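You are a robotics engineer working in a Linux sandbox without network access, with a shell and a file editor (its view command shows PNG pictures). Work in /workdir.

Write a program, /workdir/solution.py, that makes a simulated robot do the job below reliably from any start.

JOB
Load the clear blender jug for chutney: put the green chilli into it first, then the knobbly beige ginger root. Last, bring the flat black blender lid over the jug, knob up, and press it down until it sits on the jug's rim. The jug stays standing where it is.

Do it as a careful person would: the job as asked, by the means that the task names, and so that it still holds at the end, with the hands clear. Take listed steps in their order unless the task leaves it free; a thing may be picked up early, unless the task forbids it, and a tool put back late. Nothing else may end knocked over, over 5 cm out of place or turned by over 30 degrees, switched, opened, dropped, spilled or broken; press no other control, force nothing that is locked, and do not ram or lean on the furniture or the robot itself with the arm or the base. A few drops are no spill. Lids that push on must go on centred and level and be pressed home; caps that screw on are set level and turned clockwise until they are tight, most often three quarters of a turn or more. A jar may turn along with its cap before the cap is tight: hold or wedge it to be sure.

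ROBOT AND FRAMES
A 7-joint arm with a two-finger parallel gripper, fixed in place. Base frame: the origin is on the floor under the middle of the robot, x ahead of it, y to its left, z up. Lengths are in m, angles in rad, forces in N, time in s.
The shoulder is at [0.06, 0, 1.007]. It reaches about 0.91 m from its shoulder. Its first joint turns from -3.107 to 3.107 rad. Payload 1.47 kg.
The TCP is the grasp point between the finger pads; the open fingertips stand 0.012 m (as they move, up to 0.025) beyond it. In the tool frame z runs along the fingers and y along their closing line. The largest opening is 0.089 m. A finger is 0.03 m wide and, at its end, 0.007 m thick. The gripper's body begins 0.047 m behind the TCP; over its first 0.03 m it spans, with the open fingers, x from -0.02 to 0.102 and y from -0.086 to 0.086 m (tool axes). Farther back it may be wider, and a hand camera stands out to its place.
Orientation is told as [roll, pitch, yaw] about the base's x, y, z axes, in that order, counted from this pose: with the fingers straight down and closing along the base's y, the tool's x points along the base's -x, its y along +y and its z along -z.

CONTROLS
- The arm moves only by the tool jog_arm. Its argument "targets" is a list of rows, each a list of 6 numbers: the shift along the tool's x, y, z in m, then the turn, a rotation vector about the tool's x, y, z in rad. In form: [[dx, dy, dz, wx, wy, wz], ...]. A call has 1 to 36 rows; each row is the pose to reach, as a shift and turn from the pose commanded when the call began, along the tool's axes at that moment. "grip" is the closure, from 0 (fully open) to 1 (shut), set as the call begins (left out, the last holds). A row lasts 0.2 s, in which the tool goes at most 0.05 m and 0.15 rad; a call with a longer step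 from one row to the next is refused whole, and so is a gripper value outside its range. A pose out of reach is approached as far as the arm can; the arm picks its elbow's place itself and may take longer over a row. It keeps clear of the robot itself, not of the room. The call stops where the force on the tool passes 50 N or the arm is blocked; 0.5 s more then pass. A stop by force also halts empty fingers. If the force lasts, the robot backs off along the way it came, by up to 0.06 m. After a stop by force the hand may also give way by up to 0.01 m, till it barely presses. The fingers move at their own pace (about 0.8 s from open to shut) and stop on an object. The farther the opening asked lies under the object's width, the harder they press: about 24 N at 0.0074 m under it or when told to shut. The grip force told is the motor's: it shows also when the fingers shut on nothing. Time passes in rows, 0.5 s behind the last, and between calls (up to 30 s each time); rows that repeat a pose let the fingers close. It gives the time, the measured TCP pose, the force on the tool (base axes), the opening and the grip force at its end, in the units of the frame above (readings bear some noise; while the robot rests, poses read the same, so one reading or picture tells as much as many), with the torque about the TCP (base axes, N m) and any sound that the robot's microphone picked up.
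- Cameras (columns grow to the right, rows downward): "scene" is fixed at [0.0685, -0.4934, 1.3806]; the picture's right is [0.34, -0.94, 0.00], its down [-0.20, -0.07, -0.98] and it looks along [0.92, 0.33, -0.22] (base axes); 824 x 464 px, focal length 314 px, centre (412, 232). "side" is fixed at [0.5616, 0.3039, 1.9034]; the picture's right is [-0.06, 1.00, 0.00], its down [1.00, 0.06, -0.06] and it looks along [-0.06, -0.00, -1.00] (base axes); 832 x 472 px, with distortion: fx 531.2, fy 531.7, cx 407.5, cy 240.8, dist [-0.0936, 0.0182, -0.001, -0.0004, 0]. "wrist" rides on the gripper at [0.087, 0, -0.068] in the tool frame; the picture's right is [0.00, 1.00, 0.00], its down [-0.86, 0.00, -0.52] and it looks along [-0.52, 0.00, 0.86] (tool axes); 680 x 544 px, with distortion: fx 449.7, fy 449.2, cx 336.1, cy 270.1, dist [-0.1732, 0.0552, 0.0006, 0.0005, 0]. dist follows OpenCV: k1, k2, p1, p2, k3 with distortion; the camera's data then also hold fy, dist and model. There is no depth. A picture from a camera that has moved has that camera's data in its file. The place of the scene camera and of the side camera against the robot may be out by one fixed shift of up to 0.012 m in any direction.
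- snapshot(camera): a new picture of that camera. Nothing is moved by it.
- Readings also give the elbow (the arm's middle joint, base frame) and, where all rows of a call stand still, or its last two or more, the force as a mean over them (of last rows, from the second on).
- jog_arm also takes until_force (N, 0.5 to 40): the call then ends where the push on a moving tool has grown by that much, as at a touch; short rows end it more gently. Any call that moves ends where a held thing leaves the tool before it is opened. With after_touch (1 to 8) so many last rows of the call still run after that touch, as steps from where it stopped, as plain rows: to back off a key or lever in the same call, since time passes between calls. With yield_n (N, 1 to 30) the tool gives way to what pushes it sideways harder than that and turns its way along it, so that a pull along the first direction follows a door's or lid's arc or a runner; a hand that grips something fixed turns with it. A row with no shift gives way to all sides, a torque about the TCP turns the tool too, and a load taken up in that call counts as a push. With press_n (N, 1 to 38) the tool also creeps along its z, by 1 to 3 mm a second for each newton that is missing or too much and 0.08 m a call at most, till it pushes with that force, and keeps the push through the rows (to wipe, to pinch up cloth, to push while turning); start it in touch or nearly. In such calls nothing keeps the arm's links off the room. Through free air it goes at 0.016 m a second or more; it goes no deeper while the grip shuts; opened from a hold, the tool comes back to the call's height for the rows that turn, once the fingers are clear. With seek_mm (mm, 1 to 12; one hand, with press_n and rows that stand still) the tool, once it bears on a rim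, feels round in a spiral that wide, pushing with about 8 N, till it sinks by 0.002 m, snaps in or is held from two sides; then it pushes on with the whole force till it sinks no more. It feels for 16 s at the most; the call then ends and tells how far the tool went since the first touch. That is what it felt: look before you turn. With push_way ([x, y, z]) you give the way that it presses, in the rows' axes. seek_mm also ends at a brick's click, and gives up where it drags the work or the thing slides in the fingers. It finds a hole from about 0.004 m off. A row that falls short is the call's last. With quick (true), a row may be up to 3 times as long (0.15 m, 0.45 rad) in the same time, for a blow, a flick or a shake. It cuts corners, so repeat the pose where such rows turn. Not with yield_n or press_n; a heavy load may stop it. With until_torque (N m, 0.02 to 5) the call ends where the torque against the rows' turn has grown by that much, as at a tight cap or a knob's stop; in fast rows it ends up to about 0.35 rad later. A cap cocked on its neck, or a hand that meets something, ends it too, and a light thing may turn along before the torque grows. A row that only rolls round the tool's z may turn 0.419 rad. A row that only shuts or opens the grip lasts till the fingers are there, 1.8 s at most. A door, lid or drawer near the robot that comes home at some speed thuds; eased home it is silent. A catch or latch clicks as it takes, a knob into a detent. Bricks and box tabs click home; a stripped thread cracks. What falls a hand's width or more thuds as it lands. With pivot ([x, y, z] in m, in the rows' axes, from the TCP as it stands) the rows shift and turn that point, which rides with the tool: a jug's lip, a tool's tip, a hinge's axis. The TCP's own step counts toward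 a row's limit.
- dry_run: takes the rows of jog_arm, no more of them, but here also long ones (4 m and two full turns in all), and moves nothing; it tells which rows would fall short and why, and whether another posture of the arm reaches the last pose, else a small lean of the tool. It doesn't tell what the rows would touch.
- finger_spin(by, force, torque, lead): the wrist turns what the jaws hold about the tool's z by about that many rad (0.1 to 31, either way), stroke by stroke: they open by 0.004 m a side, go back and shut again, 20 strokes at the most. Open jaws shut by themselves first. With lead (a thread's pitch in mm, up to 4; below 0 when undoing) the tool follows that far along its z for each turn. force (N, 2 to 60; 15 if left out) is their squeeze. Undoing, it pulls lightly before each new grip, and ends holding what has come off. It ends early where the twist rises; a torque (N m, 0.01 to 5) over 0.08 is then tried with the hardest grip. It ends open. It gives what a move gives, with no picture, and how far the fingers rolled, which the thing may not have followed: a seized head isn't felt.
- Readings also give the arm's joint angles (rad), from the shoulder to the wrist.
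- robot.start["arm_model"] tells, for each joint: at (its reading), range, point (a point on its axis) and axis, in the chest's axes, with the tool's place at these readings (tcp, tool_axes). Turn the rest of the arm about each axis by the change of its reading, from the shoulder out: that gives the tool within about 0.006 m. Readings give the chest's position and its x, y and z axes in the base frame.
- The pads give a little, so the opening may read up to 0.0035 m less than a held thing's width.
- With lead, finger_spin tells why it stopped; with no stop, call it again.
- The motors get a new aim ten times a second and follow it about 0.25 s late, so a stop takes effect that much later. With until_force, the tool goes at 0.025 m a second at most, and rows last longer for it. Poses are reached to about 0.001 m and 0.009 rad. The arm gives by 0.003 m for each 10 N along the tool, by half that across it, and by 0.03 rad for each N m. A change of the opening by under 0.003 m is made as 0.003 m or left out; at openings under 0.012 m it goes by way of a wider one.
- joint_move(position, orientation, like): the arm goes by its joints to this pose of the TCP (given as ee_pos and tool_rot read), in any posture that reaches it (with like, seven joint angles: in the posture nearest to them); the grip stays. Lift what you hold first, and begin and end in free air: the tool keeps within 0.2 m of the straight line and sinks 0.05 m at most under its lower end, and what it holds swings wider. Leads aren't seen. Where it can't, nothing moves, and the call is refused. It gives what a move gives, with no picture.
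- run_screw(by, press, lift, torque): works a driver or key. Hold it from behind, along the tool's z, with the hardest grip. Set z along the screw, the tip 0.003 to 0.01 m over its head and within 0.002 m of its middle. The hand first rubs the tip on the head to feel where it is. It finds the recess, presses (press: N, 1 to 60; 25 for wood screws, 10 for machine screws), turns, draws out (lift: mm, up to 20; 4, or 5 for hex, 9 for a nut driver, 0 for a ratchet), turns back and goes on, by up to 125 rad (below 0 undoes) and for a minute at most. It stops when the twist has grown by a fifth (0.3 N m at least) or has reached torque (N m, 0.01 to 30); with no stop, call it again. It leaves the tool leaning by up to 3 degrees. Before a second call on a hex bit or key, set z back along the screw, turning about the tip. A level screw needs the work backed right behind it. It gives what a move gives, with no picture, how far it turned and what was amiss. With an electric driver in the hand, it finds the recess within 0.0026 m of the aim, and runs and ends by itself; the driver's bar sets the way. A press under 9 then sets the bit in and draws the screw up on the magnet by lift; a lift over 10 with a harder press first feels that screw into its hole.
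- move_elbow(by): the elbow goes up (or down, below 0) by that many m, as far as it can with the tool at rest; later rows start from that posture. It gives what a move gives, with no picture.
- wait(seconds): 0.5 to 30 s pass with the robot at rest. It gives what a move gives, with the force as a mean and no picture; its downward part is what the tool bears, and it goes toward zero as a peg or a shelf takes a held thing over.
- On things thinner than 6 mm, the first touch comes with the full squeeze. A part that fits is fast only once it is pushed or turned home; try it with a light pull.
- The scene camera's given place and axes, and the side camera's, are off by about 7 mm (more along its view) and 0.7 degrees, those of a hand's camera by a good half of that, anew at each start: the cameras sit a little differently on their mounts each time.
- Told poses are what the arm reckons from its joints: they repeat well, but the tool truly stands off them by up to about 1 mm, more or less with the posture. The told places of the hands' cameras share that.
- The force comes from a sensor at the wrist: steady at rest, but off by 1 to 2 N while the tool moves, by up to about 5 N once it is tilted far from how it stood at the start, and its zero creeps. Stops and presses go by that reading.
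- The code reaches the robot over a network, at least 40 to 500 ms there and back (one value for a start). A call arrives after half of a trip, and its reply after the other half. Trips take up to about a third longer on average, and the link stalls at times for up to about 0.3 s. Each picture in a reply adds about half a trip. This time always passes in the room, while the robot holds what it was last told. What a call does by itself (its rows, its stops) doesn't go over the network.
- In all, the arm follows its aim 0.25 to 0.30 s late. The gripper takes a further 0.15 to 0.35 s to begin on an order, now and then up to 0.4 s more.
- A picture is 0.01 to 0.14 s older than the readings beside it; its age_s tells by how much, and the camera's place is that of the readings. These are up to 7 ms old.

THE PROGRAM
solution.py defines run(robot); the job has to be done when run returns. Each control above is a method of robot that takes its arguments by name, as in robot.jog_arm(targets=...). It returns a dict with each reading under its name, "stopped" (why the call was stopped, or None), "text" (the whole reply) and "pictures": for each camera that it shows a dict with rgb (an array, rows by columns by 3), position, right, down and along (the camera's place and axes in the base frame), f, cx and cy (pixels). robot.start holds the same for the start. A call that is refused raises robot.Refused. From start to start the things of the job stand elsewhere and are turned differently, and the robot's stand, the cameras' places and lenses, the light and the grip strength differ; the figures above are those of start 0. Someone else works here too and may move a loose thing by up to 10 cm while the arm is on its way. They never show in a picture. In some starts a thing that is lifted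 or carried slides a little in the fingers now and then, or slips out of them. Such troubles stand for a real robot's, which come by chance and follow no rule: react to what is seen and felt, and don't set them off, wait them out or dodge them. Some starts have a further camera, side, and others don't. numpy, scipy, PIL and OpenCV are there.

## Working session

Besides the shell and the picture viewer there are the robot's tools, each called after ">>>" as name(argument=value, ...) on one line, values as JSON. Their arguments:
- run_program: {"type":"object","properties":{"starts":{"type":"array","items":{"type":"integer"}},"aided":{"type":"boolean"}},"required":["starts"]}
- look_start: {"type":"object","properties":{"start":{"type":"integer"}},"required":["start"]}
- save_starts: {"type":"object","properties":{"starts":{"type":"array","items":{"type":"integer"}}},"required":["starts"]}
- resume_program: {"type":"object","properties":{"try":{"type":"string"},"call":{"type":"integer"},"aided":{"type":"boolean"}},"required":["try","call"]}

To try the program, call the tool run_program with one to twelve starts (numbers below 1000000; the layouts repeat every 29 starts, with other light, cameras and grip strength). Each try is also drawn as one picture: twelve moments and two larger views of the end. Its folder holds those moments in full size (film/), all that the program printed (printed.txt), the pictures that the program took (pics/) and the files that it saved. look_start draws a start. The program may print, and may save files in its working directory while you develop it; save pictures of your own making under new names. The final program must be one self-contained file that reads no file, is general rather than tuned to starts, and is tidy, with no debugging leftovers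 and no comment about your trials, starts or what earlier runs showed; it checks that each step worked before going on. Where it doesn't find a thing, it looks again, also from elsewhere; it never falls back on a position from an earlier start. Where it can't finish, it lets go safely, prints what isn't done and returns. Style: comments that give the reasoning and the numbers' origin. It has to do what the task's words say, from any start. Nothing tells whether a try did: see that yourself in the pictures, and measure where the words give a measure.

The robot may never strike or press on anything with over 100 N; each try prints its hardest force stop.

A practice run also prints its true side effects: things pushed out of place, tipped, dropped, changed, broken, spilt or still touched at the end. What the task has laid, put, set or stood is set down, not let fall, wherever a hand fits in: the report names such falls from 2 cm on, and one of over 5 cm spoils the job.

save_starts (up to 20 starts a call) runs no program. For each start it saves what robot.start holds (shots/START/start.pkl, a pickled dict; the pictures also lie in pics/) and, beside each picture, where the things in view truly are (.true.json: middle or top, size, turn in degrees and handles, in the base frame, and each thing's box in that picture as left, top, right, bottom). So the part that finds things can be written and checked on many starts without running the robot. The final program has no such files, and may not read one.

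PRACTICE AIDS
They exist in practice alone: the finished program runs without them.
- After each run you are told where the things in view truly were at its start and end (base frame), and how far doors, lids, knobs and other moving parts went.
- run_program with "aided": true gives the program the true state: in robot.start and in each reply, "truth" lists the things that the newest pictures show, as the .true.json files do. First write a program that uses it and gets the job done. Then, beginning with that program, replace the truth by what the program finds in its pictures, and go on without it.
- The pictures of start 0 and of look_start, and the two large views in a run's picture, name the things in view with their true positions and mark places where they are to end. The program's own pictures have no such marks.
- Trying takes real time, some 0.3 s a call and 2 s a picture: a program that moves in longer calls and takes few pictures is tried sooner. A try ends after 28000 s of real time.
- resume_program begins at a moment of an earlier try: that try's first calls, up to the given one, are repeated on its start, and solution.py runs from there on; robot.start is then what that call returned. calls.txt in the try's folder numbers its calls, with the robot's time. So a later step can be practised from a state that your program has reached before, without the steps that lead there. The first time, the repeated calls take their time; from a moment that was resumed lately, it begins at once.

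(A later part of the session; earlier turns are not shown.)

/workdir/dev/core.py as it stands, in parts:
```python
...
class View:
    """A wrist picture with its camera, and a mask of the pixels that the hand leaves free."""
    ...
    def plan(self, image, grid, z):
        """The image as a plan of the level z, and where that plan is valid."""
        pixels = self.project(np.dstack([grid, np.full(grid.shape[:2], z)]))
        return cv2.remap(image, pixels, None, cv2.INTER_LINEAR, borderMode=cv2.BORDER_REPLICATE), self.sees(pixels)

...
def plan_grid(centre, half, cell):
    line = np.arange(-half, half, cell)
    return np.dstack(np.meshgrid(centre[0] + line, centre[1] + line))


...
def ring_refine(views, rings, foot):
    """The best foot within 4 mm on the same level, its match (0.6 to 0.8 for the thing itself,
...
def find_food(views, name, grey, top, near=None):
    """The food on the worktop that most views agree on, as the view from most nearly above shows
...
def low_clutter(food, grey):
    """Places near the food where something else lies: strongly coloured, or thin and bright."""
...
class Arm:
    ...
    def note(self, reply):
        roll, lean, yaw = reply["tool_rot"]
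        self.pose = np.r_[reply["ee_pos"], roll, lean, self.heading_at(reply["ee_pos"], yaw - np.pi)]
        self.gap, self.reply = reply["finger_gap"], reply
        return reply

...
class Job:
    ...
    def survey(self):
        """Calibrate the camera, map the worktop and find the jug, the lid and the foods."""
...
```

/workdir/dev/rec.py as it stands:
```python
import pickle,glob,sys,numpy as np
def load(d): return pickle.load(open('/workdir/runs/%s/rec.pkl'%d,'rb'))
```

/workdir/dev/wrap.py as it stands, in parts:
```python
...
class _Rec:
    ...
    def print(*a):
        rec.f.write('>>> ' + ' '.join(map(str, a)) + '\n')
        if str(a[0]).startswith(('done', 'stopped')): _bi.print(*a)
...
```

```bash
cd /workdir; sed -n 18,48p runs/011_start15/log.txt | cut -c1-200 | sed 's/jug\[.*//'; echo; sed -n 18,50p runs/011_start28/log.txt | cut -c1-200| sed 's/jug\[.*//'; ls runs/011_start15/pics | head -30
```

```text
18 jog_ {'targets': 1,'grip': 0.0} 47.6 [0.3507,0.4067,1.1411] [-0.007,0.094,-0.696] F[0.0,-0.2,-0.1] gap 0.0889 q[1.4,0.1,-0.6,1.4,0.2,1.6,-1.6]   
19 jog_ {'targets': 21} 52.7 [0.518,0.2184,1.0999] [-0.003,0.49,-2.695] F[-0.2,0.0,-0.4] gap 0.0889 q[1.0,-0.3,-0.5,2.1,-0.2,0.8,0.2]   
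20 snap   chi[0.558,0.237,0.81]/141.0/0 
21 dry_ {'targets': 14} every row is in reach 
22 jog_ {'targets': 1,'grip': 0.5531856754715017} 55.7 [0.518,0.2184,1.0999] [-0.003,0.49,-2.695] F[-0.5,0.0,-0.3] gap 0.04 q[1.0,-0.3,-0.5,2.1,-0.2,0.8,0.2]   
23 jog_ {'targets': 28} 62.2 [0.5602,0.1993,0.8804] [-0.299,-0.45,2.351] F[0.2,0.0,-0.3] gap 0.04 q[0.8,0.4,-0.7,1.9,0.9,1.1,0.5]   
24 snap   chi[0.558,0.237,0.81]/141.0/0 
25 jog_ {'targets': 17,'until_force': 3.5} 67.0 [0.5565,0.2241,0.8376] [-0.299,-0.45,2.351] F[-0.2,0.2,0.1] gap 0.04 q[0.8,0.5,-0.6,1.9,1.0,1.0,0.5]   
26 snap   chi[0.558,0.237,0.81]/141.0/0 
27 jog_ {'targets': 1,'grip': 1.0} 69.4 [0.5571,0.2238,0.8391] [-0.3,-0.448,2.351] F[-0.5,-1.2,2.8] gap 0.0 q[0.8,0.5,-0.6,1.9,1.0,1.0,0.5]   
28 jog_ {'targets': 1,'grip': 0.5531856754715017} 71.0 [0.5565,0.2251,0.8373] [-0.3,-0.448,2.351] F[0.2,-0.2,-0.2] gap 0.04 q[0.8,0.5,-0.6,1.9,1.0,1.0,0.5]   
29 jog_ {'targets': 3} 72.5 [0.5613,0.199,0.8805] [-0.297,-0.45,2.351] F[-0.1,0.5,-0.2] gap 0.04 q[0.8,0.4,-0.6,1.9,0.9,1.1,0.5]   
>>> the fingers didn't close on the chilli
30 jog_ {'targets': 1,'grip': 0.0} 74.4 [0.5612,0.1992,0.8804] [-0.297,-0.45,2.351] F[-0.2,0.2,-0.1] gap 0.0889 q[0.8,0.4,-0.6,1.9,0.9,1.1,0.5]   
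31 jog_ {'targets': 27} 80.7 [0.517,0.2168,1.1005] [-0.003,0.485,-2.696] F[-0.2,0.3,0.0] gap 0.0889 q[1.0,-0.3,-0.5,2.1,-0.2,0.8,0.2]   
32 snap   chi[0.565,0.244,0.807]/136.0/60 
33 dry_ {'targets': 14} every row is in reach 
34 jog_ {'targets': 1,'grip': 0.6170948956413127} 84.1 [0.5171,0.2168,1.1006] [-0.003,0.485,-2.698] F[-0.3,0.2,0.0] gap 0.0335 q[1.0,-0.3,-0.5,2.1,-0.2,0.8,0.2]   
35 jog_ {'targets': 26} 90.2 [0.5571,0.1951,0.8813] [-0.445,-0.299,2.355] F[0.0,0.0,-0.2] gap 0.0335 q[0.9,0.3,-0.7,2.1,1.0,0.8,0.4]   
36 snap   chi[0.565,0.244,0.807]/136.0/60 
37 jog_ {'targets': 17,'until_force': 3.5} 95.0 [0.5638,0.2205,0.8385] [-0.452,-0.299,2.358] F[0.0,0.2,0.1] gap 0.0335 q[0.8,0.4,-0.6,2.1,1.1,0.7,0.3]   
38 snap   chi[0.565,0.244,0.807]/136.0/60 
39 jog_ {'targets': 1,'grip': 1.0} 97.2 [0.5639,0.2206,0.8388] [-0.454,-0.298,2.358] F[0.2,0.0,0.0] gap 0.0 q[0.8,0.4,-0.6,2.1,1.1,0.7,0.3]   
40 jog_ {'targets': 1,'grip': 0.6170948956413127} 98.9 [0.5639,0.2206,0.8388] [-0.454,-0.298,2.358] F[0.0,0.0,0.0] gap 0.0341 q[0.8,0.4,-0.6,2.1,1.1,0.7,0.3]   
41 jog_ {'targets': 3} 100.3 [0.5577,0.1952,0.8818] [-0.445,-0.305,2.356] F[0.0,-0.2,0.0] gap 0.0341 q[0.8,0.3,-0.6,2.1,0.9,0.8,0.4]   
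>>> the fingers didn't close on the chilli
42 jog_ {'targets': 1,'grip': 0.0} 102.2 [0.5579,0.1952,0.8818] [-0.445,-0.305,2.356] F[-0.1,-0.1,-0.2] gap 0.0889 q[0.8,0.3,-0.6,2.1,0.9,0.8,0.4]   
43 jog_ {'targets': 27} 108.6 [0.521,0.2248,1.1001] [0.002,0.49,-2.688] F[-0.1,-0.3,-0.5] gap 0.0889 q[1.0,-0.3,-0.5,2.1,-0.2,0.8,0.2]   
44 snap   chi[0.565,0.244,0.807]/136.0/60 
45 dry_ {'targets': 15} every row is in reach 
46 jog_ {'targets': 1,'grip': 0.6063086803607561} 112.0 [0.5211,0.2247,1.1001] [0.002,0.489,-2.69] F[0.0,-0.3,-0.3] gap 0.0348 q[1.0,-0.3,-0.5,2.1,-0.2,0.8,0.2]   

18 jog_ {'targets': 1,'grip': 0.0} 43.2 [0.3507,0.4064,1.1412] [-0.009,0.101,-0.7] F[-0.1,-0.2,-0.2] gap 0.0888 q[1.4,0.1,-0.6,1.4,0.2,1.6,-1.6]   
19 jog_ {'targets': 22} 48.2 [0.7194,0.1571,1.1] [-0.004,0.49,-2.902] F[0.7,-0.4,1.3] gap 0.0888 q[1.0,0.5,-1.0,1.4,0.6,1.0,-0.3]   
20 snap   chi[0.762,0.163,0.81]/145.0/0 
21 dry_ {'targets': 7} every row is in reach 
22 jog_ {'targets': 1,'grip': 0.5493887423220718} 51.7 [0.7194,0.1571,1.0997] [-0.002,0.49,-2.902] F[0.7,-0.3,1.2] gap 0.04 q[1.0,0.5,-1.0,1.4,0.6,1.0,-0.3]   
23 jog_ {'targets': 15} 55.4 [0.7471,0.1457,0.8812] [-0.297,-0.004,2.514] F[0.1,-0.4,0.4] gap 0.04 q[0.7,0.9,-0.8,1.2,1.0,1.1,0.3]   
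24 snap   chi[0.762,0.163,0.81]/145.0/0 
25 jog_ {'targets': 17,'until_force': 3.5} 59.5 [0.7561,0.1569,0.8403] [-0.302,0.003,2.515] F[0.4,-0.5,1.4] gap 0.04 q[0.6,1.0,-0.8,1.2,1.0,1.1,0.3] stopped in row 17: the force on the tool changed by
26 jog_ {'targets': 3} 60.8 [0.7477,0.1457,0.8813] [-0.299,0.002,2.524] F[0.1,-0.3,0.7] gap 0.04 q[0.6,0.9,-0.8,1.2,0.9,1.1,0.3]   
>>> the fingers didn't come down on both sides of the chilli
27 jog_ {'targets': 1,'grip': 0.0} 62.4 [0.7478,0.1457,0.881] [-0.299,0.002,2.524] F[0.0,-0.4,0.6] gap 0.0883 q[0.6,0.9,-0.8,1.2,0.9,1.1,0.3]   
28 jog_ {'targets': 15} 66.0 [0.7171,0.1539,1.0999] [-0.005,0.484,-2.918] F[0.5,-0.4,1.1] gap 0.0888 q[1.0,0.5,-1.0,1.4,0.6,1.0,-0.3]   
29 snap   chi[0.762,0.163,0.81]/145.0/0 
30 dry_ {'targets': 7} every row is in reach 
31 jog_ {'targets': 1,'grip': 0.5436088902721716} 69.4 [0.7171,0.1541,1.1] [-0.005,0.484,-2.918] F[0.7,-0.4,1.1] gap 0.0403 q[1.0,0.5,-1.0,1.4,0.6,1.0,-0.3]   
32 jog_ {'targets': 16} 73.2 [0.7409,0.1497,0.8824] [-0.297,-0.153,2.52] F[-0.2,-0.5,0.4] gap 0.0403 q[0.5,1.0,-0.8,1.1,1.0,1.3,0.4]   
33 snap   chi[0.762,0.163,0.81]/145.0/0 
34 jog_ {'targets': 17,'until_force': 3.5} 77.5 [0.7448,0.1654,0.8411] [-0.302,-0.146,2.52] F[-1.6,-1.3,1.7] gap 0.0403 q[0.5,1.0,-0.7,1.1,1.0,1.2,0.4] stopped in row 17: the force on the tool changed
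35 snap   chi[0.762,0.163,0.81]/145.0/0 
36 jog_ {'targets': 2} 78.7 [0.7443,0.1652,0.8434] [-0.3,-0.147,2.522] F[-0.5,-0.4,0.2] gap 0.0403 q[0.5,1.0,-0.7,1.1,1.0,1.2,0.4]   
37 jog_ {'targets': 1,'grip': 1.0} 80.1 [0.7445,0.1651,0.8443] [-0.3,-0.145,2.522] F[-0.3,-0.7,2.0] gap 0.0 q[0.5,1.0,-0.7,1.1,1.0,1.2,0.4]   
38 jog_ {'targets': 1,'grip': 0.5436088902721716} 81.5 [0.7444,0.1652,0.8435] [-0.3,-0.145,2.52] F[-0.3,-0.4,0.2] gap 0.0408 q[0.5,1.0,-0.7,1.1,1.0,1.2,0.4]   
39 jog_ {'targets': 3} 82.7 [0.7412,0.1503,0.8829] [-0.3,-0.146,2.513] F[-0.3,-0.3,0.3] gap 0.0408 q[0.5,0.9,-0.7,1.1,0.9,1.3,0.4]   
>>> the fingers didn't close on the chilli
40 jog_ {'targets': 1,'grip': 0.0} 84.3 [0.7412,0.1502,0.8828] [-0.3,-0.146,2.513] F[-0.3,-0.5,0.2] gap 0.0888 q[0.5,0.9,-0.7,1.1,0.9,1.3,0.4]   
41 jog_ {'targets': 16} 88.2 [0.7181,0.1529,1.0995] [-0.002,0.475,-2.909] F[0.5,-0.3,1.1] gap 0.0888 q[0.9,0.5,-1.0,1.4,0.5,1.0,-0.3]   
42 snap   chi[0.762,0.163,0.81]/145.0/0 
43 dry_ {'targets': 7} every row is in reach 
44 jog_ {'targets': 1,'grip': 0.542433533616643} 91.7 [0.7184,0.1525,1.0997] [-0.002,0.478,-2.91] F[0.6,-0.2,1.1] gap 0.0408 q[0.9,0.5,-1.0,1.4,0.5,1.0,-0.3]   
45 jog_ {'targets': 15} 95.4 [0.7421,0.1515,0.8819] [-0.302,0.0,2.52] F[0.0,-0.2,0.6] gap 0.0408 q[0.6,0.9,-0.8,1.3,0.9,1.1,0.4]   
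46 snap   chi[0.762,0.163,0.81]/145.0/0 
47 jog_ {'targets': 17,'until_force': 3.5} 99.7 [0.7504,0.1626,0.8399] [-0.303,0.002,2.522] F[0.2,-0.1,1.1] gap 0.0408 q[0.6,1.0,-0.8,1.2,1.0,1.1,0.3] stopped in row 17: the force on the tool changed 
48 jog_ {'targets': 3} 100.9 [0.7423,0.1503,0.8814] [-0.302,0.0,2.522] F[0.0,-0.3,0.4] gap 0.0408 q[0.6,0.9,-0.8,1.3,0.9,1.1,0.3]   
000_scene.json
000_scene.png
000_side.json
000_side.png
000_wrist.json
000_wrist.png
004_wrist.json
004_wrist.png
006_wrist.json
006_wrist.png
008_wrist.json
008_wrist.png
011_wrist.json
011_wrist.png
013_wrist.json
013_wrist.png
016_wrist.json
016_wrist.png
019_wrist.json
019_wrist.png
022_wrist.json
022_wrist.png
027_wrist.json
027_wrist.png
032_wrist.json
032_wrist.png
034_wrist.json
034_wrist.png
043_wrist.json
043_wrist.png
```

```bash
cd /workdir; cat mont.py; cat >> dev/rec.py <<'E'
import cv2
sys.path.insert(0,'/workdir')
def pic(r,n): return r['log'][n-1][2]['pictures']['wrist']
def show(items,out,cols=3,scale=0.75):
    ims=[]
    for d,n in items:
        im=pic(load(d) if isinstance(d,str) else d,n)['rgb'].copy()
        im=np.ascontiguousarray((255*(im/255.)**0.7).astype(np.uint8))
        cv2.putText(im,'%s %d'%(d if isinstance(d,str) else '',n),(5,20),0,0.7,(255,255,0),2); ims.append(im)
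    grid(ims,out,cols,scale)
def grid(ims,out,cols=3,scale=0.75):
    ims=[cv2.resize(i,None,fx=scale,fy=scale,interpolation=cv2.INTER_AREA) for i in ims]
    while len(ims)%cols: ims.append(np.zeros_like(ims[0]))
    cv2.imwrite('/workdir/v/'+out,np.vstack([np.hstack(ims[i:i+cols]) for i in range(0,len(ims),cols)])[...,::-1])
E
python3 -c "
import sys; sys.path.insert(0,'dev')
from rec import *
show([('011_start15',n) for n in (20,24,26)]+[('011_start28',n) for n in (20,24,35)],'a1.png')"
```

```text
import pickle, sys, cv2, numpy as np
def mont(ims, cols, scale=1.0):
    h=max(i.shape[0] for i in ims); w=max(i.shape[1] for i in ims)
    rows=(len(ims)+cols-1)//cols
    M=np.zeros((rows*h,cols*w,3),np.uint8)
    for k,i in enumerate(ims):
        M[(k//cols)*h:(k//cols)*h+i.shape[0],(k%cols)*w:(k%cols)*w+i.shape[1]]=i
    if scale!=1: M=cv2.resize(M,None,fx=scale,fy=scale,interpolation=cv2.INTER_AREA)
    return M
if __name__=='__main__':
    cam=sys.argv[1]; a,b=int(sys.argv[2]),int(sys.argv[3])
    ims=[]
    for s in range(a,b):
        d=pickle.load(open(f'shots/{s}/start.pkl','rb'))
        im=d['pictures'][cam]['rgb'][...,::-1].copy()
        cv2.putText(im,str(s),(10,40),0,1.3,(0,0,255),3)
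        ims.append(im)
    cv2.imwrite(sys.argv[4],mont(ims,int(sys.argv[5]),float(sys.argv[6])))
```

View /workdir/v/a1.png

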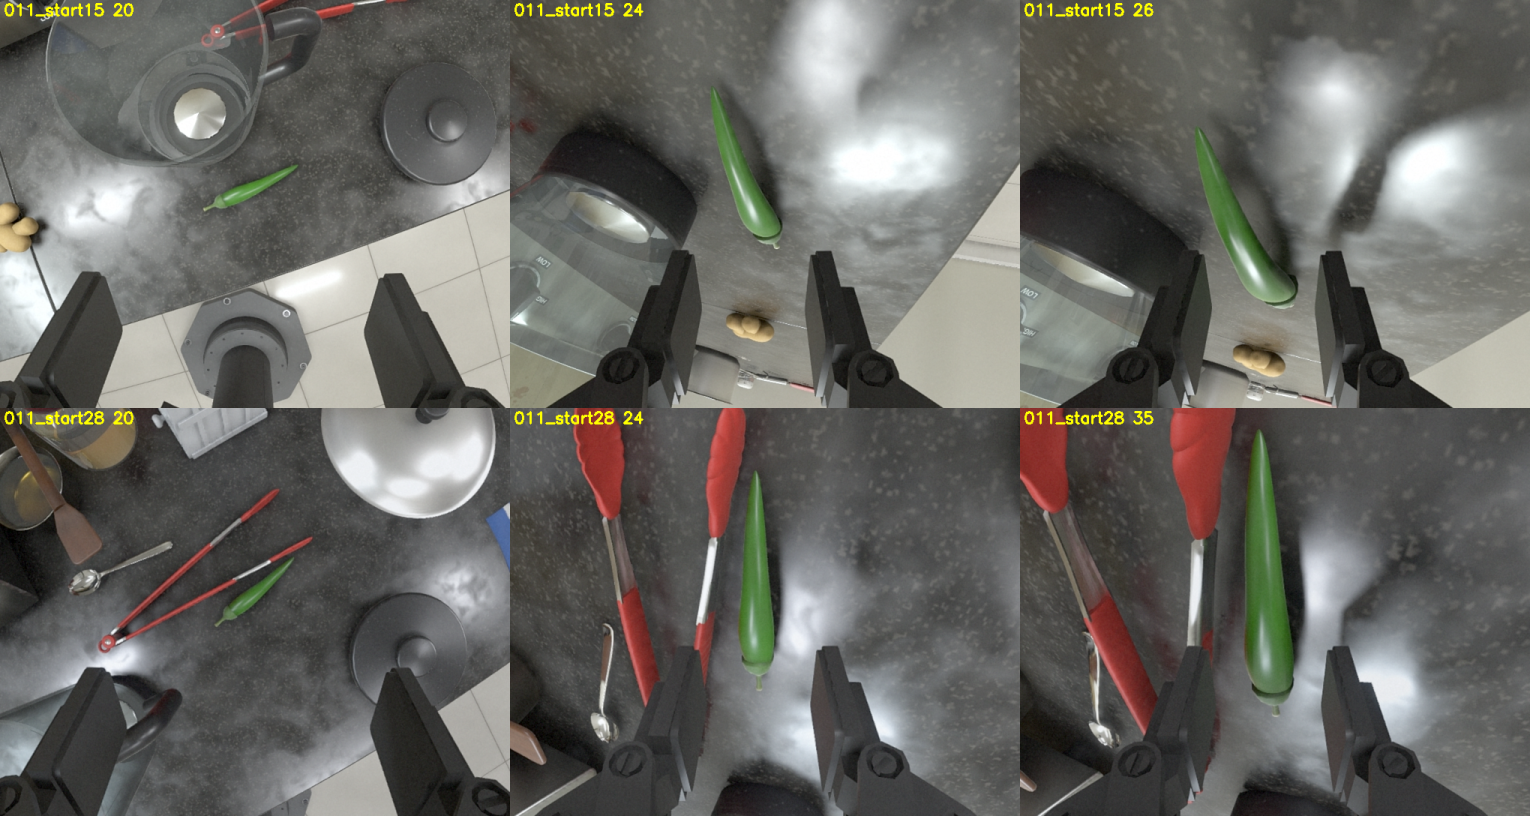

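```bash
cd /workdir; cat >> dev/rec.py <<'E'
import importlib.util
def core():
    sp=importlib.util.spec_from_file_location('core','/workdir/dev/core.py'); m=importlib.util.module_from_spec(sp); sp.loader.exec_module(m); return m
class Refused(Exception): pass
class Replay:
    """feeds recorded replies to the program"""
    Refused=Refused
    def __init__(s,r): s.start=r['start']; s.log=r['log']; s.n=0
    def __getattr__(s,name):
        def call(**kw):
            n,k,rep=s.log[s.n]; s.n+=1
            assert n==name,(s.n,n,name)
            if isinstance(rep,str): raise Refused(rep)
            return rep
        return call
def surveyed(d,C):
    """a Job after the survey of this run (cached)"""
    import os
    r=load(d); rb=Replay(r); job=C.Job(rb); f='/workdir/runs/%s/survey.pkl'%d
    if os.path.exists(f): job.__dict__.update(pickle.load(open(f,'rb')))
    else:
        job.survey(); pickle.dump({k:getattr(job,k) for k in ('mount','top','grey','bare','jug','handle','places')},open(f,'wb'))
    return r,job
def view(C,r,job,n):
    k=n-2
    while isinstance(r['log'][k][2],str) or 'ee_pos' not in r['log'][k][2]: k-=1
    job.arm.note(r['log'][k][2])
    return C.View(pic(r,n),job.arm.pose,job.arm.gap,job.mount)
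def truth(r,n,name):
    for t in r['log'][n-1][2].get('truth') or []:
        if t['name']==name: return t
E
cat > dev/t1.py <<'E'
from rec import *
C=core(); ims=[]
for s in (0,3,13,28,15,2):
    r,job=surveyed('011_start%d'%s,C); v=view(C,r,job,20)
    t=truth(r,20,'chilli'); print(s,job.top,t,truth(r,20,'tongs'))
    g=C.plan_grid(t['centre'],0.1,0.0004)
    im=v.plan(v.rgb,g,0.812)[0]; im=np.ascontiguousarray((255*(im/255.)**0.7).astype(np.uint8))
    food=C.find_food([v],'chilli',job.grey,job.top,np.array(t['centre']))
    for p in C.low_clutter(food,job.grey): cv2.circle(im,tuple(int(x) for x in (p-g[0,0])/0.0004),1,(0,255,255),-1)
    cv2.polylines(im,[((food.outline[:,:2]-g[0,0])/0.0004).astype(np.int32)],True,(255,255,0),1)
    for k in range(0,500,25): cv2.line(im,(k,0),(k,6),(255,255,255),1)
    cv2.putText(im,str(s),(5,30),0,0.8,(255,255,0),2); ims.append(im)
grid(ims,'a2.png',3,1)
E
cd dev; python3 t1.py
```

```text
0 0.80058113822778 {'name': 'chilli', 'centre': [0.745, 0.221, 0.81], 'size': [0.123, 0.018, 0.02], 'yaw': -31.0, 'tilt': 0, 'foot_top_z': [0.8, 0.82]} {'name': 'tongs', 'centre': [0.806, 0.347, 0.815], 'size': [0.269, 0.045, 0.03], 'yaw': -42.0, 'tilt': 0, 'foot_top_z': [0.8, 0.83], 'handles': [[0.773, 0.357, 0.815]]}
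3 0.8000625321653378 {'name': 'chilli', 'centre': [0.619, 0.282, 0.81], 'size': [0.123, 0.018, 0.02], 'yaw': 143.0, 'tilt': 0, 'foot_top_z': [0.8, 0.82]} {'name': 'tongs', 'centre': [0.735, 0.276, 0.815], 'size': [0.269, 0.045, 0.03], 'yaw': -42.0, 'tilt': 0, 'foot_top_z': [0.8, 0.83], 'handles': [[0.702, 0.286, 0.815]]}
13 0.8005532431098223 {'name': 'chilli', 'centre': [0.711, 0.275, 0.81], 'size': [0.123, 0.018, 0.02], 'yaw': -33.0, 'tilt': 0, 'foot_top_z': [0.8, 0.82]} {'name': 'tongs', 'centre': [0.735, 0.347, 0.815], 'size': [0.269, 0.045, 0.03], 'yaw': -42.0, 'tilt': 0, 'foot_top_z': [0.8, 0.83], 'handles': [[0.702, 0.357, 0.815]]}
28 0.8002470818218302 {'name': 'chilli', 'centre': [0.762, 0.163, 0.81], 'size': [0.123, 0.018, 0.02], 'yaw': 145.0, 'tilt': 0, 'foot_top_z': [0.8, 0.82]} {'name': 'tongs', 'centre': [0.771, 0.24, 0.815], 'size': [0.269, 0.045, 0.03], 'yaw': -42.0, 'tilt': 0, 'foot_top_z': [0.8, 0.83], 'handles': [[0.737, 0.251, 0.815]]}
15 0.8008161287389143 {'name': 'chilli', 'centre': [0.558, 0.237, 0.81], 'size': [0.123, 0.018, 0.02], 'yaw': 141.0, 'tilt': 0, 'foot_top_z': [0.8, 0.82]} {'name': 'tongs', 'centre': [0.806, 0.276, 0.815], 'size': [0.269, 0.045, 0.03], 'yaw': -42.0, 'tilt': 0, 'foot_top_z': [0.8, 0.83], 'handles': [[0.773, 0.286, 0.815]]}
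2 0.8003821551481433 {'name': 'chilli', 'centre': [0.565, 0.204, 0.81], 'size': [0.123, 0.018, 0.02], 'yaw': -151.0, 'tilt': 0, 'foot_top_z': [0.8, 0.82]} {'name': 'tongs', 'centre': [0.806, 0.346, 0.815], 'size': [0.269, 0.045, 0.03], 'yaw': -42.0, 'tilt': 0, 'foot_top_z': [0.8, 0.83], 'handles': [[0.773, 0.357, 0.815]]}
```

View /workdir/v/a2.png

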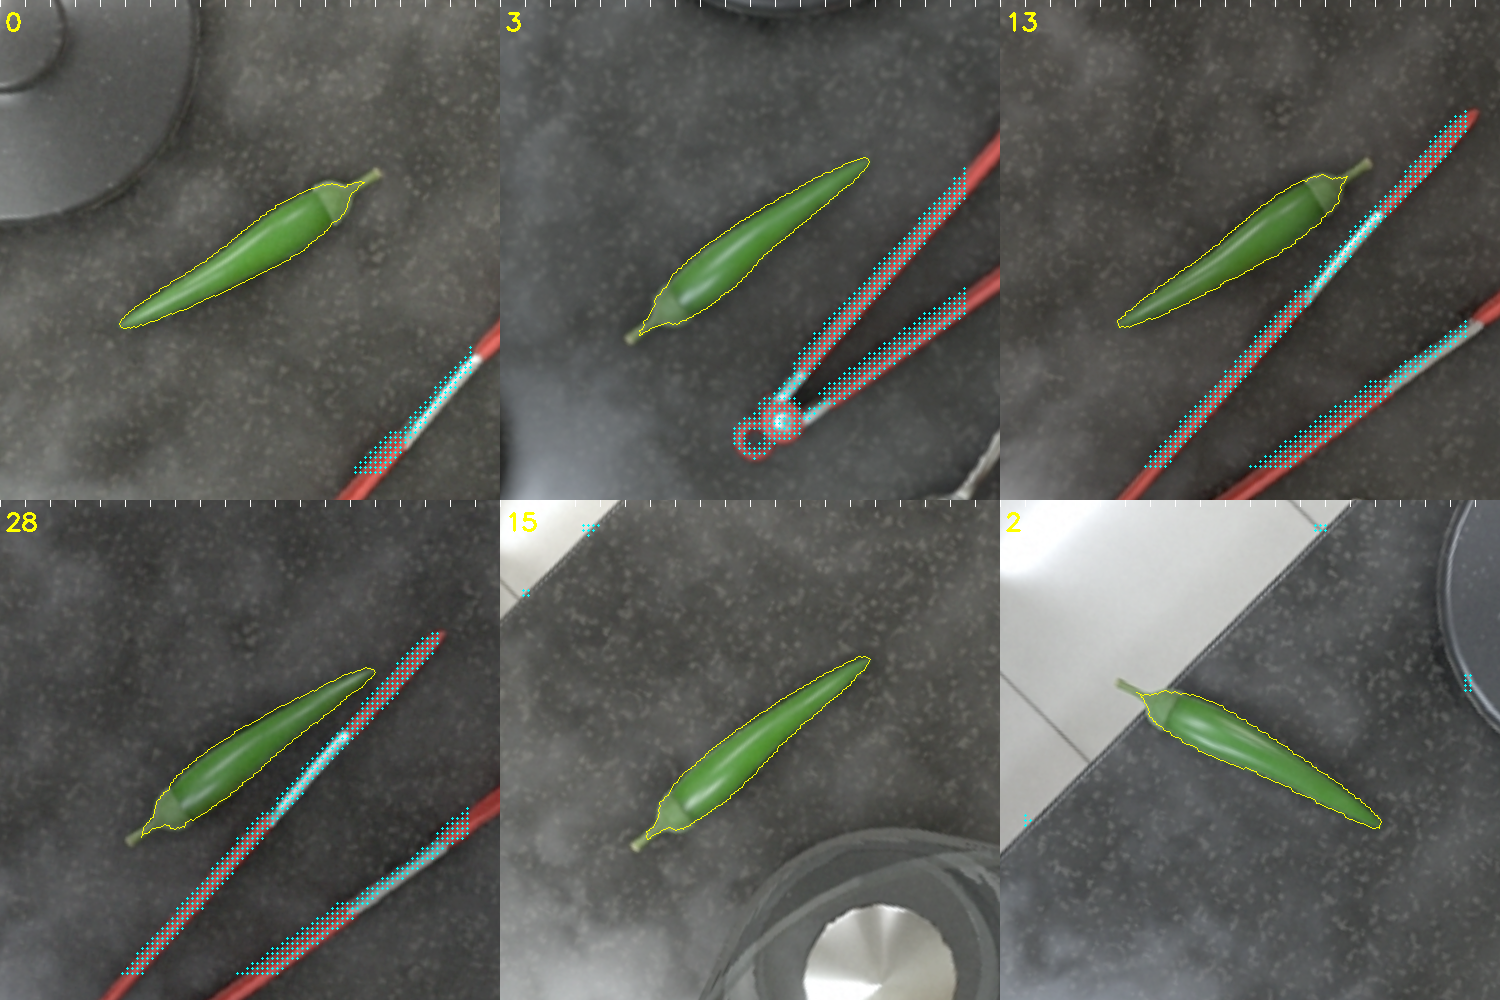

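```bash
cd /workdir; sed -n 40,62p runs/011_start7/log.txt | cut -c1-200 | sed 's/chi\[.*gin/gin/; s/lid\[.*//'; cd dev;  python3 -c "
from rec import *
r=load('011_start7')
print([i+1 for i,l in enumerate(r['log']) if l[0]=='snapshot'])
print(r['log'][41][2].get('truth'))
show([('011_start7',n) for n in (7,42,46)],'a1.png')"; ls ../runs/011_start7/film
```

```text
39 jog_ {'targets': 4} 83.1 [0.5344,0.3344,1.1392] [0.0,0.487,-2.529] F[0.6,0.5,0.4] gap 0.0888 q[0.8,-0.0,-0.2,1.8,-0.0,0.9,0.0]   
40 snap   gin[0.35,0.649,0.814]/-160.0/0 
>>> the chilli is in the jug
41 jog_ {'targets': 1,'grip': 0.0} 84.2 [0.5345,0.3346,1.1391] [0.0,0.487,-2.529] F[0.6,0.5,0.3] gap 0.0888 q[0.8,-0.0,-0.2,1.8,-0.0,0.9,0.0]   
42 jog_ {'targets': 10} 87.0 [0.3274,0.6066,1.0979] [0.005,0.476,-1.988] F[0.5,0.4,0.1] gap 0.0888 q[1.2,0.3,-0.0,1.5,-0.0,0.9,0.0]   
43 snap   gin[0.35,0.649,0.814]/-160.0/0 
44 dry_ {'targets': 5} every row is in reach 
45 jog_ {'targets': 1,'grip': 0.02051951789841011} 88.5 [0.3279,0.6062,1.0982] [0.004,0.478,-1.988] F[0.1,0.4,0.0] gap 0.0888 q[1.2,0.3,-0.0,1.5,-0.0,0.9,0.0]   
46 jog_ {'targets': 9} 91.0 [0.34,0.6437,0.8728] [-0.003,0.154,-2.648] F[0.3,0.3,-0.2] gap 0.0888 q[1.2,0.8,-0.1,1.1,-0.0,1.1,0.7]   
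47 snap   gin[0.35,0.649,0.814]/-160.0/0 
48 jog_ {'targets': 17,'until_force': 3.5} 94.7 [0.3457,0.6477,0.843] [0.0,0.16,-2.646] F[1.0,1.1,3.2] gap 0.0888 q[1.3,0.9,-0.1,1.1,-0.0,1.0,0.7] stopped in row 14: the force on the tool changed by a
49 jog_ {'targets': 2} 95.8 [0.3398,0.6422,0.8712] [-0.005,0.14,-2.655] F[0.2,0.3,-0.4] gap 0.0888 q[1.3,0.8,-0.1,1.1,0.0,1.1,0.7]   
>>> the fingers didn't come down on both sides of the ginger
50 jog_ {'targets': 1,'grip': 0.0} 96.7 [0.3399,0.6421,0.8707] [-0.003,0.138,-2.655] F[0.1,0.5,-0.3] gap 0.0888 q[1.3,0.8,-0.1,1.1,0.0,1.1,0.7]   
51 jog_ {'targets': 10} 99.4 [0.3274,0.6067,1.0993] [0.0,0.482,-1.986] F[0.0,0.5,-0.2] gap 0.0888 q[1.1,0.3,0.0,1.5,-0.0,0.9,0.0]   
52 snap   gin[0.35,0.649,0.814]/-160.0/0 
53 dry_ {'targets': 5} every row is in reach 
54 jog_ {'targets': 1,'grip': 0.020616700960533363} 101.0 [0.3274,0.6068,1.0991] [-0.002,0.482,-1.988] F[-0.1,0.5,-0.2] gap 0.0888 q[1.1,0.3,0.0,1.5,-0.0,0.9,0.0]   
55 jog_ {'targets': 9} 103.5 [0.3416,0.6429,0.8728] [0.002,0.152,-2.646] F[0.4,0.4,-0.2] gap 0.0888 q[1.3,0.8,-0.1,1.1,-0.0,1.1,0.7]   
56 snap   gin[0.35,0.649,0.814]/-160.0/0 
57 jog_ {'targets': 17,'until_force': 3.5} 107.0 [0.3454,0.6464,0.8448] [0.003,0.161,-2.646] F[0.0,0.4,1.8] gap 0.0888 q[1.3,0.9,-0.1,1.1,-0.0,1.0,0.7] stopped in row 13: the force on the tool changed
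58 jog_ {'targets': 2} 108.1 [0.3404,0.6428,0.8725] [-0.006,0.138,-2.657] F[0.3,0.4,-0.3] gap 0.0888 q[1.2,0.8,-0.1,1.1,-0.0,1.1,0.7]   
>>> the fingers didn't come down on both sides of the ginger
[3, 5, 7, 9, 11, 13, 15, 17, 20, 25, 27, 33, 34, 40, 43, 47, 52, 56, 61, 65, 70, 74, 79, 83, 88, 92, 97, 101, 106, 110]
[{'name': 'chilli', 'centre': [0.587, 0.352, 0.852], 'size': [0.123, 0.018, 0.02], 'yaw': -159.0, 'tilt': 147, 'foot_top_z': [0.81, 0.894]}, {'name': 'blender jug', 'centre': [0.59, 0.343, 0.903], 'size': [0.19, 0.136, 0.205], 'yaw': -45.0, 'tilt': 0, 'foot_top_z': [0.8, 1.005], 'handles': [[0.649, 0.285, 0.927]]}, {'name': 'ginger root', 'centre': [0.35, 0.649, 0.814], 'size': [0.093, 0.066, 0.028], 'yaw': -160.0, 'tilt': 0, 'foot_top_z': [0.8, 0.828]}, {'name': 'blender lid', 'centre': [0.667, 0.083, 0.819], 'size': [0.148, 0.144, 0.039], 'yaw': 165.0, 'tilt': 0, 'foot_top_z': [0.8, 0.839], 'handles': [[0.667, 0.083, 0.833]]}, {'name': 'middle burner knob', 'centre': [0.446, 0.739, 0.881], 'handles': [[0.438, 0.731, 0.886]], 'moves': 'turns', 'axis': [-0.64, -0.64, 0.42], 'pivot': [0.454, 0.747, 0.876], 'now': 0.0, 'shut_open': [0.0, 170.0]}, {'name': 'dinner plate', 'centre': [0.51, 0.762, 0.922], 'size': [0.26, 0.26, 0.024], 'yaw': -45.0, 'tilt': 0, 'foot_top_z': [0.91, 0.934]}, {'name': 'right burner knob', 'centre': [0.61, 0.575, 0.881], 'handles': [[0.601, 0.567, 0.886]], 'moves': 'turns', 'axis': [-0.64, -0.64, 0.42], 'pivot': [0.617, 0.583, 0.876], 'now': 0.0, 'shut_open': [0.0, 170.0]}, {'name': 'left burner knob', 'centre': [0.286, 0.899, 0.881], 'handles': [[0.278, 0.891, 0.886]], 'moves': 'turns', 'axis': [-0.64, -0.64, 0.42], 'pivot': [0.294, 0.907, 0.876], 'now': 0.0, 'shut_open': [0.0, 170.0]}]
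00_0s.png
01_12s.png
02_42s.png
03_53s.png
04_70s.png
05_83s.png
06_100s.png
07_113s.png
08_126s.png
09_141s.png
10_169s.png
11_182s.pngTraceback (most recent call last):
  File "<string>", line 6, in <module>
    show([('011_start7',n) for n in (7,42,46)],'a1.png')
    ~~~~^^^^^^^^^^^^^^^^^^^^^^^^^^^^^^^^^^^^^^^^^^^^^^^^
  File "/workdir/dev/rec.py", line 9, in show
    im=pic(load(d) if isinstance(d,str) else d,n)['rgb'].copy()
       ~~~^^^^^^^^^^^^^^^^^^^^^^^^^^^^^^^^^^^^^^^
  File "/workdir/dev/rec.py", line 5, in pic
    def pic(r,n): return r['log'][n-1][2]['pictures']['wrist']
                         ~~~~~~~~~~~~~~~~~~~~~~~~~~~~^^^^^^^^^
KeyError: 'wrist'
```

```bash
cd /workdir/dev;  python3 -c "
from rec import *
show([('011_start7',n) for n in (5,43,47)],'a1.png')
a=cv2.imread('../v/a1.png'); b=cv2.imread('../runs/011_start7/film/07_113s.png'); c=cv2.imread('../runs/011_start7/pics/000_side.png') ; print(a.shape,b.shape)
b=cv2.resize(b,None,fx=a.shape[1]/2/b.shape[1],fy=a.shape[1]/2/b.shape[1]); c=cv2.resize(cv2.imread('../runs/011_start7/pics/000_scene.png'),(a.shape[1]-b.shape[1],b.shape[0]))
cv2.imwrite('../v/a1.png',np.vstack([a,np.hstack([b,c])]))"
```

```text
(408, 1530, 3) (400, 640, 3)
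```

View /workdir/v/a1.png

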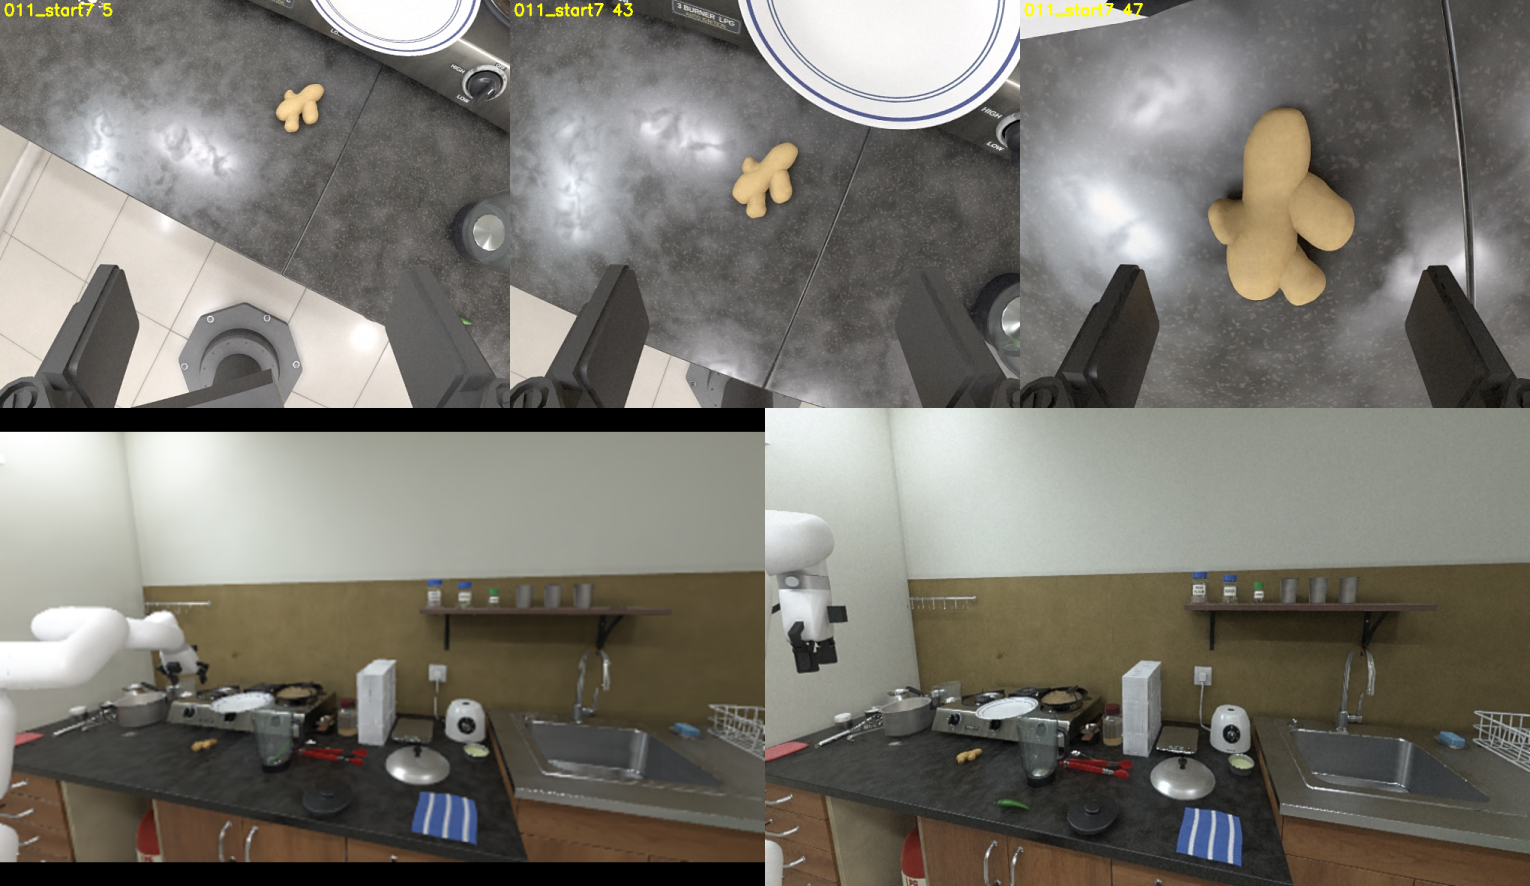

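```bash
cd /workdir; sed -n 66,80p runs/011_start0/log.txt | cut -c1-200 | sed 's/chi\[.*jug/jug/'; tail -17 runs/011_start2/log.txt | cut -c1-200 | sed 's/chi\[.*jug/jug/'; cd dev; cat > t2.py <<'E'
from rec import *
C=core()
for s in (0,1,2,3,7,13,15,28):
    r,job=surveyed('011_start%d'%s,C); out=[]
    for i,l in enumerate(r['log'][:110]):
        if l[0]=='snapshot' and i>17:
            v=view(C,r,job,i+1); foot,m,sh=C.ring_refine([v],C.JUG_RINGS,job.jug)
            if sh>0.05: out.append('%d:%.2f/%.2f/%.0f'%(i+1,m,sh,1000*np.linalg.norm(foot-job.jug)))
    print(s,' '.join(out))
E
python3 t2.py
```

```text
>>> the ginger is in the jug
63 jog_ {'targets': 8} 124.9 [0.6054,0.1269,1.0986] [-0.01,0.484,-2.916] F[0.7,-0.1,-0.6] gap 0.0884 q[2.1,0.2,-2.0,1.9,0.3,0.8,-0.2]   
64 snap   jug[0.626,0.379,0.903]/-45.0/0 gin[0.616,0.387,0.848]/44.0/31 lid[0.651,0.137,0.819]/133.0/0
>>> the jug isn't where it was
65 jog_ {'targets': 2} 126.7 [0.6055,0.1271,1.0987] [-0.008,0.484,-2.916] F[0.7,0.0,-0.5] gap 0.0884 q[2.1,0.2,-2.0,1.9,0.3,0.8,-0.2]   
66 jog_ {'targets': 8} 129.1 [0.572,0.3709,1.1592] [-0.001,0.48,-2.519] F[0.5,0.2,-0.6] gap 0.0884 q[1.5,0.4,-1.1,1.4,0.4,1.1,-0.2]   
67 snap   jug[0.626,0.379,0.903]/-45.0/0 gin[0.616,0.387,0.848]/44.0/31 lid[0.651,0.137,0.819]/133.0/0
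68 jog_ {'targets': 5} 132.1 [0.4496,0.4053,1.1517] [0.007,0.702,-2.51] F[0.8,0.1,-0.7] gap 0.0884 q[1.9,-0.3,-0.9,2.0,-0.7,0.8,0.6]   
69 snap   jug[0.626,0.379,0.903]/-45.0/0 gin[0.616,0.387,0.848]/44.0/31 lid[0.651,0.137,0.819]/133.0/0
70 jog_ {'targets': 6} 135.1 [0.5658,0.2443,1.1523] [-0.005,0.696,-2.517] F[1.0,0.3,-0.8] gap 0.0884 q[1.8,-0.6,-1.1,2.0,-0.7,0.8,0.3]   
71 snap   jug[0.626,0.379,0.903]/-45.0/0 gin[0.616,0.387,0.848]/44.0/31 lid[0.651,0.137,0.819]/133.0/0
72 jog_ {'targets': 6} 138.0 [0.6069,0.1262,1.1007] [0.0,0.482,-2.918] F[0.7,-0.1,-0.6] gap 0.0884 q[1.8,-0.5,-1.3,1.9,-0.6,1.0,0.4]   
73 snap   jug[0.626,0.379,0.903]/-45.0/0 gin[0.616,0.387,0.848]/44.0/31 lid[0.651,0.137,0.819]/133.0/0
>>> the jug isn't where it was
74 jog_ {'targets': 2} 139.8 [0.6067,0.1271,1.1009] [0.0,0.482,-2.916] F[0.8,0.1,-0.6] gap 0.0884 q[1.8,-0.5,-1.3,1.9,-0.6,1.0,0.4]   
>>> held lid [0.5463 0.4133 1.0173] [ 0.027 -0.013  1.   ] 0.77 [-0.0092  0.0004  0.0474]
88 jog_ {'targets': 2} 155.2 [0.5438,0.4124,1.0599] [0.016,0.22,-2.44] F[0.0,0.5,-0.8] gap 0.0515 q[1.0,0.4,-0.4,1.3,0.2,1.2,-0.1]   
89 jog_ {'targets': 14,'until_force': 3.5} 158.1 [0.5444,0.4127,1.0451] [0.016,0.22,-2.44] F[0.3,-0.2,0.3] gap 0.0515 q[1.0,0.4,-0.4,1.4,0.2,1.2,-0.1] stopped in row 11: the force on the tool changed 
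>>> lid stop True [ 2.91109796e-07 -5.25994560e-05  3.49775511e-03]
90 jog_ {'targets': 8,'press_n': 15.0} 160.4 [0.5447,0.4124,1.044] [0.002,0.232,-2.44] F[-2.8,-2.5,14.9] gap 0.0515 q[1.0,0.4,-0.4,1.4,0.2,1.1,-0.1]   
>>> pressed [ 0.00030029 -0.0003526   0.00239776] [-2.8, -2.5, 14.9]
91 jog_ {'targets': 1,'grip': 0.2359550561797752} 162.4 [0.545,0.4129,1.044] [0.002,0.232,-2.44] F[-0.2,0.5,-0.1] gap 0.0675 q[1.0,0.4,-0.4,1.4,0.2,1.1,-0.1]   
92 jog_ {'targets': 3} 163.7 [0.5446,0.4135,1.071] [0.017,0.22,-2.437] F[0.3,0.2,0.1] gap 0.0675 q[1.0,0.4,-0.4,1.3,0.2,1.2,-0.1]   
>>> the arm fell short of a pose
93 jog_ {'targets': 1,'grip': 0.0} 165.3 [0.5446,0.4135,1.0711] [0.017,0.22,-2.437] F[0.1,0.2,0.0] gap 0.0885 q[1.0,0.4,-0.4,1.3,0.2,1.2,-0.1]   
94 jog_ {'targets': 4} 166.8 [0.5113,0.3831,1.1496] [-0.002,0.487,-2.44] F[0.1,-0.2,-0.1] gap 0.0885 q[1.1,0.0,-0.4,1.7,0.0,1.0,-0.0]   
95 snap   jug[0.563,0.395,0.903]/-47.0/0 gin[0.538,0.416,0.856]/-164.0/39 lid[0.545,0.413,1.012]/-132.0/0
96 jog_ {'targets': 5} 168.9 [0.4559,0.3366,1.1402] [0.007,0.914,-2.434] F[0.0,0.0,0.3] gap 0.0885 q[1.0,-0.4,-0.3,2.4,-0.4,0.3,0.3]   
97 snap   jug[0.563,0.395,0.903]/-47.0/0 gin[0.538,0.416,0.856]/-164.0/39 lid[0.545,0.413,1.012]/-132.0/0
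>>> lid on jug [0.0001 0.0005 0.0017] [ 0.008 -0.029  1.   ] 0.74
>>> the lid sits on the jug's rim
>>> done: the chilli and the ginger are in the jug and its lid is on
0 20:0.41/0.49/1 33:0.31/0.35/1 34:0.28/0.34/1 40:0.69/1.00/0 43:0.56/0.73/0 55:0.44/0.88/0 56:0.45/0.88/0 62:0.54/1.00/1 64:0.18/0.54/1 67:0.58/1.00/1 69:0.46/1.00/0 71:0.46/1.00/1 73:0.19/0.54/1 76:0.57/1.00/1 78:0.48/1.00/0 80:0.45/1.00/1 82:0.20/0.54/1 85:0.58/1.00/1 87:0.48/1.00/0 89:0.47/1.00/0 91:0.20/0.54/2 94:0.58/1.00/1 96:0.48/1.00/0 98:0.45/1.00/1 103:0.28/0.79/1 105:0.50/1.00/0 107:0.48/0.86/1
1 20:0.65/0.81/0 32:0.21/0.40/0 33:0.20/0.40/0 39:0.66/1.00/1 63:0.26/0.87/1 64:0.26/0.87/1 70:0.50/1.00/0 72:0.30/0.40/2 84:0.47/0.54/1 86:0.09/0.89/4 94:0.13/1.00/5 96:0.23/1.00/2 100:0.09/0.93/4 107:0.12/1.00/3 109:0.25/1.00/2
2 20:0.67/0.71/0 32:0.28/0.35/1 33:0.28/0.35/1 39:0.70/1.00/0 42:0.54/0.55/1 49:0.54/0.55/0 51:0.54/0.54/0 64:0.40/0.89/0 65:0.40/0.89/0 71:0.55/1.00/0 73:0.40/0.34/3 85:0.47/0.58/0 87:0.09/0.89/3 95:0.12/1.00/4 97:0.20/1.00/3
3 20:0.57/0.38/1 24:0.24/0.08/3 33:0.31/0.38/1 34:0.32/0.38/1 40:0.70/1.00/0 43:0.34/0.17/1 55:0.48/0.88/0 56:0.48/0.88/0 62:0.63/1.00/0 64:0.50/0.43/0 76:0.48/0.43/1 78:0.09/0.90/3 86:0.11/1.00/4 88:0.22/1.00/4
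7 20:0.65/0.69/0 25:0.37/0.19/1 33:0.28/0.41/1 34:0.26/0.42/1 40:0.68/1.00/0 43:0.43/0.09/1 52:0.38/0.08/1 61:0.39/0.08/0 70:0.40/0.08/0 79:0.39/0.08/1 88:0.39/0.09/0 97:0.37/0.09/1 106:0.41/0.08/1
13 20:0.28/0.22/2 24:0.56/0.44/3 32:0.29/0.24/2 41:0.30/0.21/2 52:0.10/0.22/1 56:0.19/0.09/5 65:0.21/0.18/2 77:0.17/0.19/2 90:0.21/0.17/2 102:0.18/0.22/5
15 20:0.67/0.86/0 24:0.40/0.48/2 26:0.38/0.36/1 32:0.67/0.86/0 36:0.39/0.42/2 38:0.33/0.34/1 44:0.69/0.87/0 48:0.35/0.47/3 50:0.32/0.34/1 56:0.70/0.87/0 60:0.55/0.53/0 62:0.51/0.49/0 68:0.69/0.87/0 72:0.37/0.42/2 74:0.31/0.32/0 80:0.70/0.88/0 84:0.33/0.39/2 86:0.30/0.30/1 92:0.71/0.88/0 96:0.52/0.52/0 98:0.44/0.41/0 104:0.70/0.89/0 108:0.30/0.39/2 110:0.27/0.28/1
28 20:0.15/0.13/1 29:0.19/0.13/3 33:0.55/0.42/1 42:0.19/0.12/2 46:0.15/0.06/5 51:0.17/0.12/4 61:0.19/0.12/2 70:0.16/0.12/3 80:0.15/0.13/3 89:0.19/0.12/2
```

```bash
cd /workdir/dev; python3 -c "
from rec import *
r=load('010_start5')
for i in (77,87,88,89,90):
    n,kw,rep=r['log'][i-1]
    print(i,np.round(kw['targets'][-1],4),{k:v for k,v in kw.items() if k!='targets'},rep['text'].split('joint angles')[0].replace('\n',' | '), rep['text'].split('chest axes')[1][50:].replace('\n',' | '))
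"
```

```text
77 [-0.0025  0.0001  0.0247  0.0002 -0.     -0.0019] {'until_force': 3.5} time: 129.8 | ee_pos: [0.6485, 0.0225, 0.8454] | tool_rot: [0.0, 0.1, -3.105] | force: [-0.4, -0.3, 0.5] | torque: [0.05, -0.01, 0.03] | finger_gap: 0.068 | grip_force: 0.3 |  0]] | stopped in row 17: the force on the tool changed by as much as was asked; the commanded pose now lies on the row's line, as far along as the tool got
87 [-0.0025  0.      0.0257 -0.003   0.0069 -0.002 ] {'until_force': 3.5} time: 148.3 | ee_pos: [0.4196, 0.4438, 1.0422] | tool_rot: [0.0, 0.106, -2.246] | force: [0.1, -0.5, 0.6] | torque: [0.02, 0.03, 0.02] | finger_gap: 0.052 | grip_force: 28.1 |  0]] | stopped in row 12: the force on the tool changed by as much as was asked; the commanded pose now lies on the row's line, as far along as the tool got
88 [0. 0. 0. 0. 0. 0.] {'press_n': 15.0, 'push_way': [-0.10580160882230218, -6.938893903907228e-18, 0.9943872583508964]} time: 150.6 | ee_pos: [0.4201, 0.4443, 1.0422] | tool_rot: [0.0, 0.115, -2.246] | force: [-3.0, -3.9, 14.0] | mean force: [-2.42, -3.18, 11.71] | torque: [-0.12, 0.11, 0.01] | finger_gap: 0.052 | grip_force: 28.2 |  3, -0.0003, 1.0]]
89 [0. 0. 0. 0. 0. 0.] {'grip': 0.2359550561797752} time: 152.7 | ee_pos: [0.4205, 0.4444, 1.042] | tool_rot: [0.0, 0.115, -2.246] | force: [0.3, -0.5, 0.3] | mean force: [0.16, -0.36, 0.31] | torque: [0.05, 0.06, 0.02] | finger_gap: 0.068 | grip_force: 0.0 |  0]]
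90 [ 0.0046  0.     -0.0397  0.      0.      0.    ] {} time: 153.9 | ee_pos: [0.4202, 0.4442, 1.0708] | tool_rot: [0.0, 0.108, -2.246] | force: [0.2, 0.0, 0.1] | torque: [-0.02, 0.02, 0.01] | finger_gap: 0.068 | grip_force: 0.1 |  0]]
```

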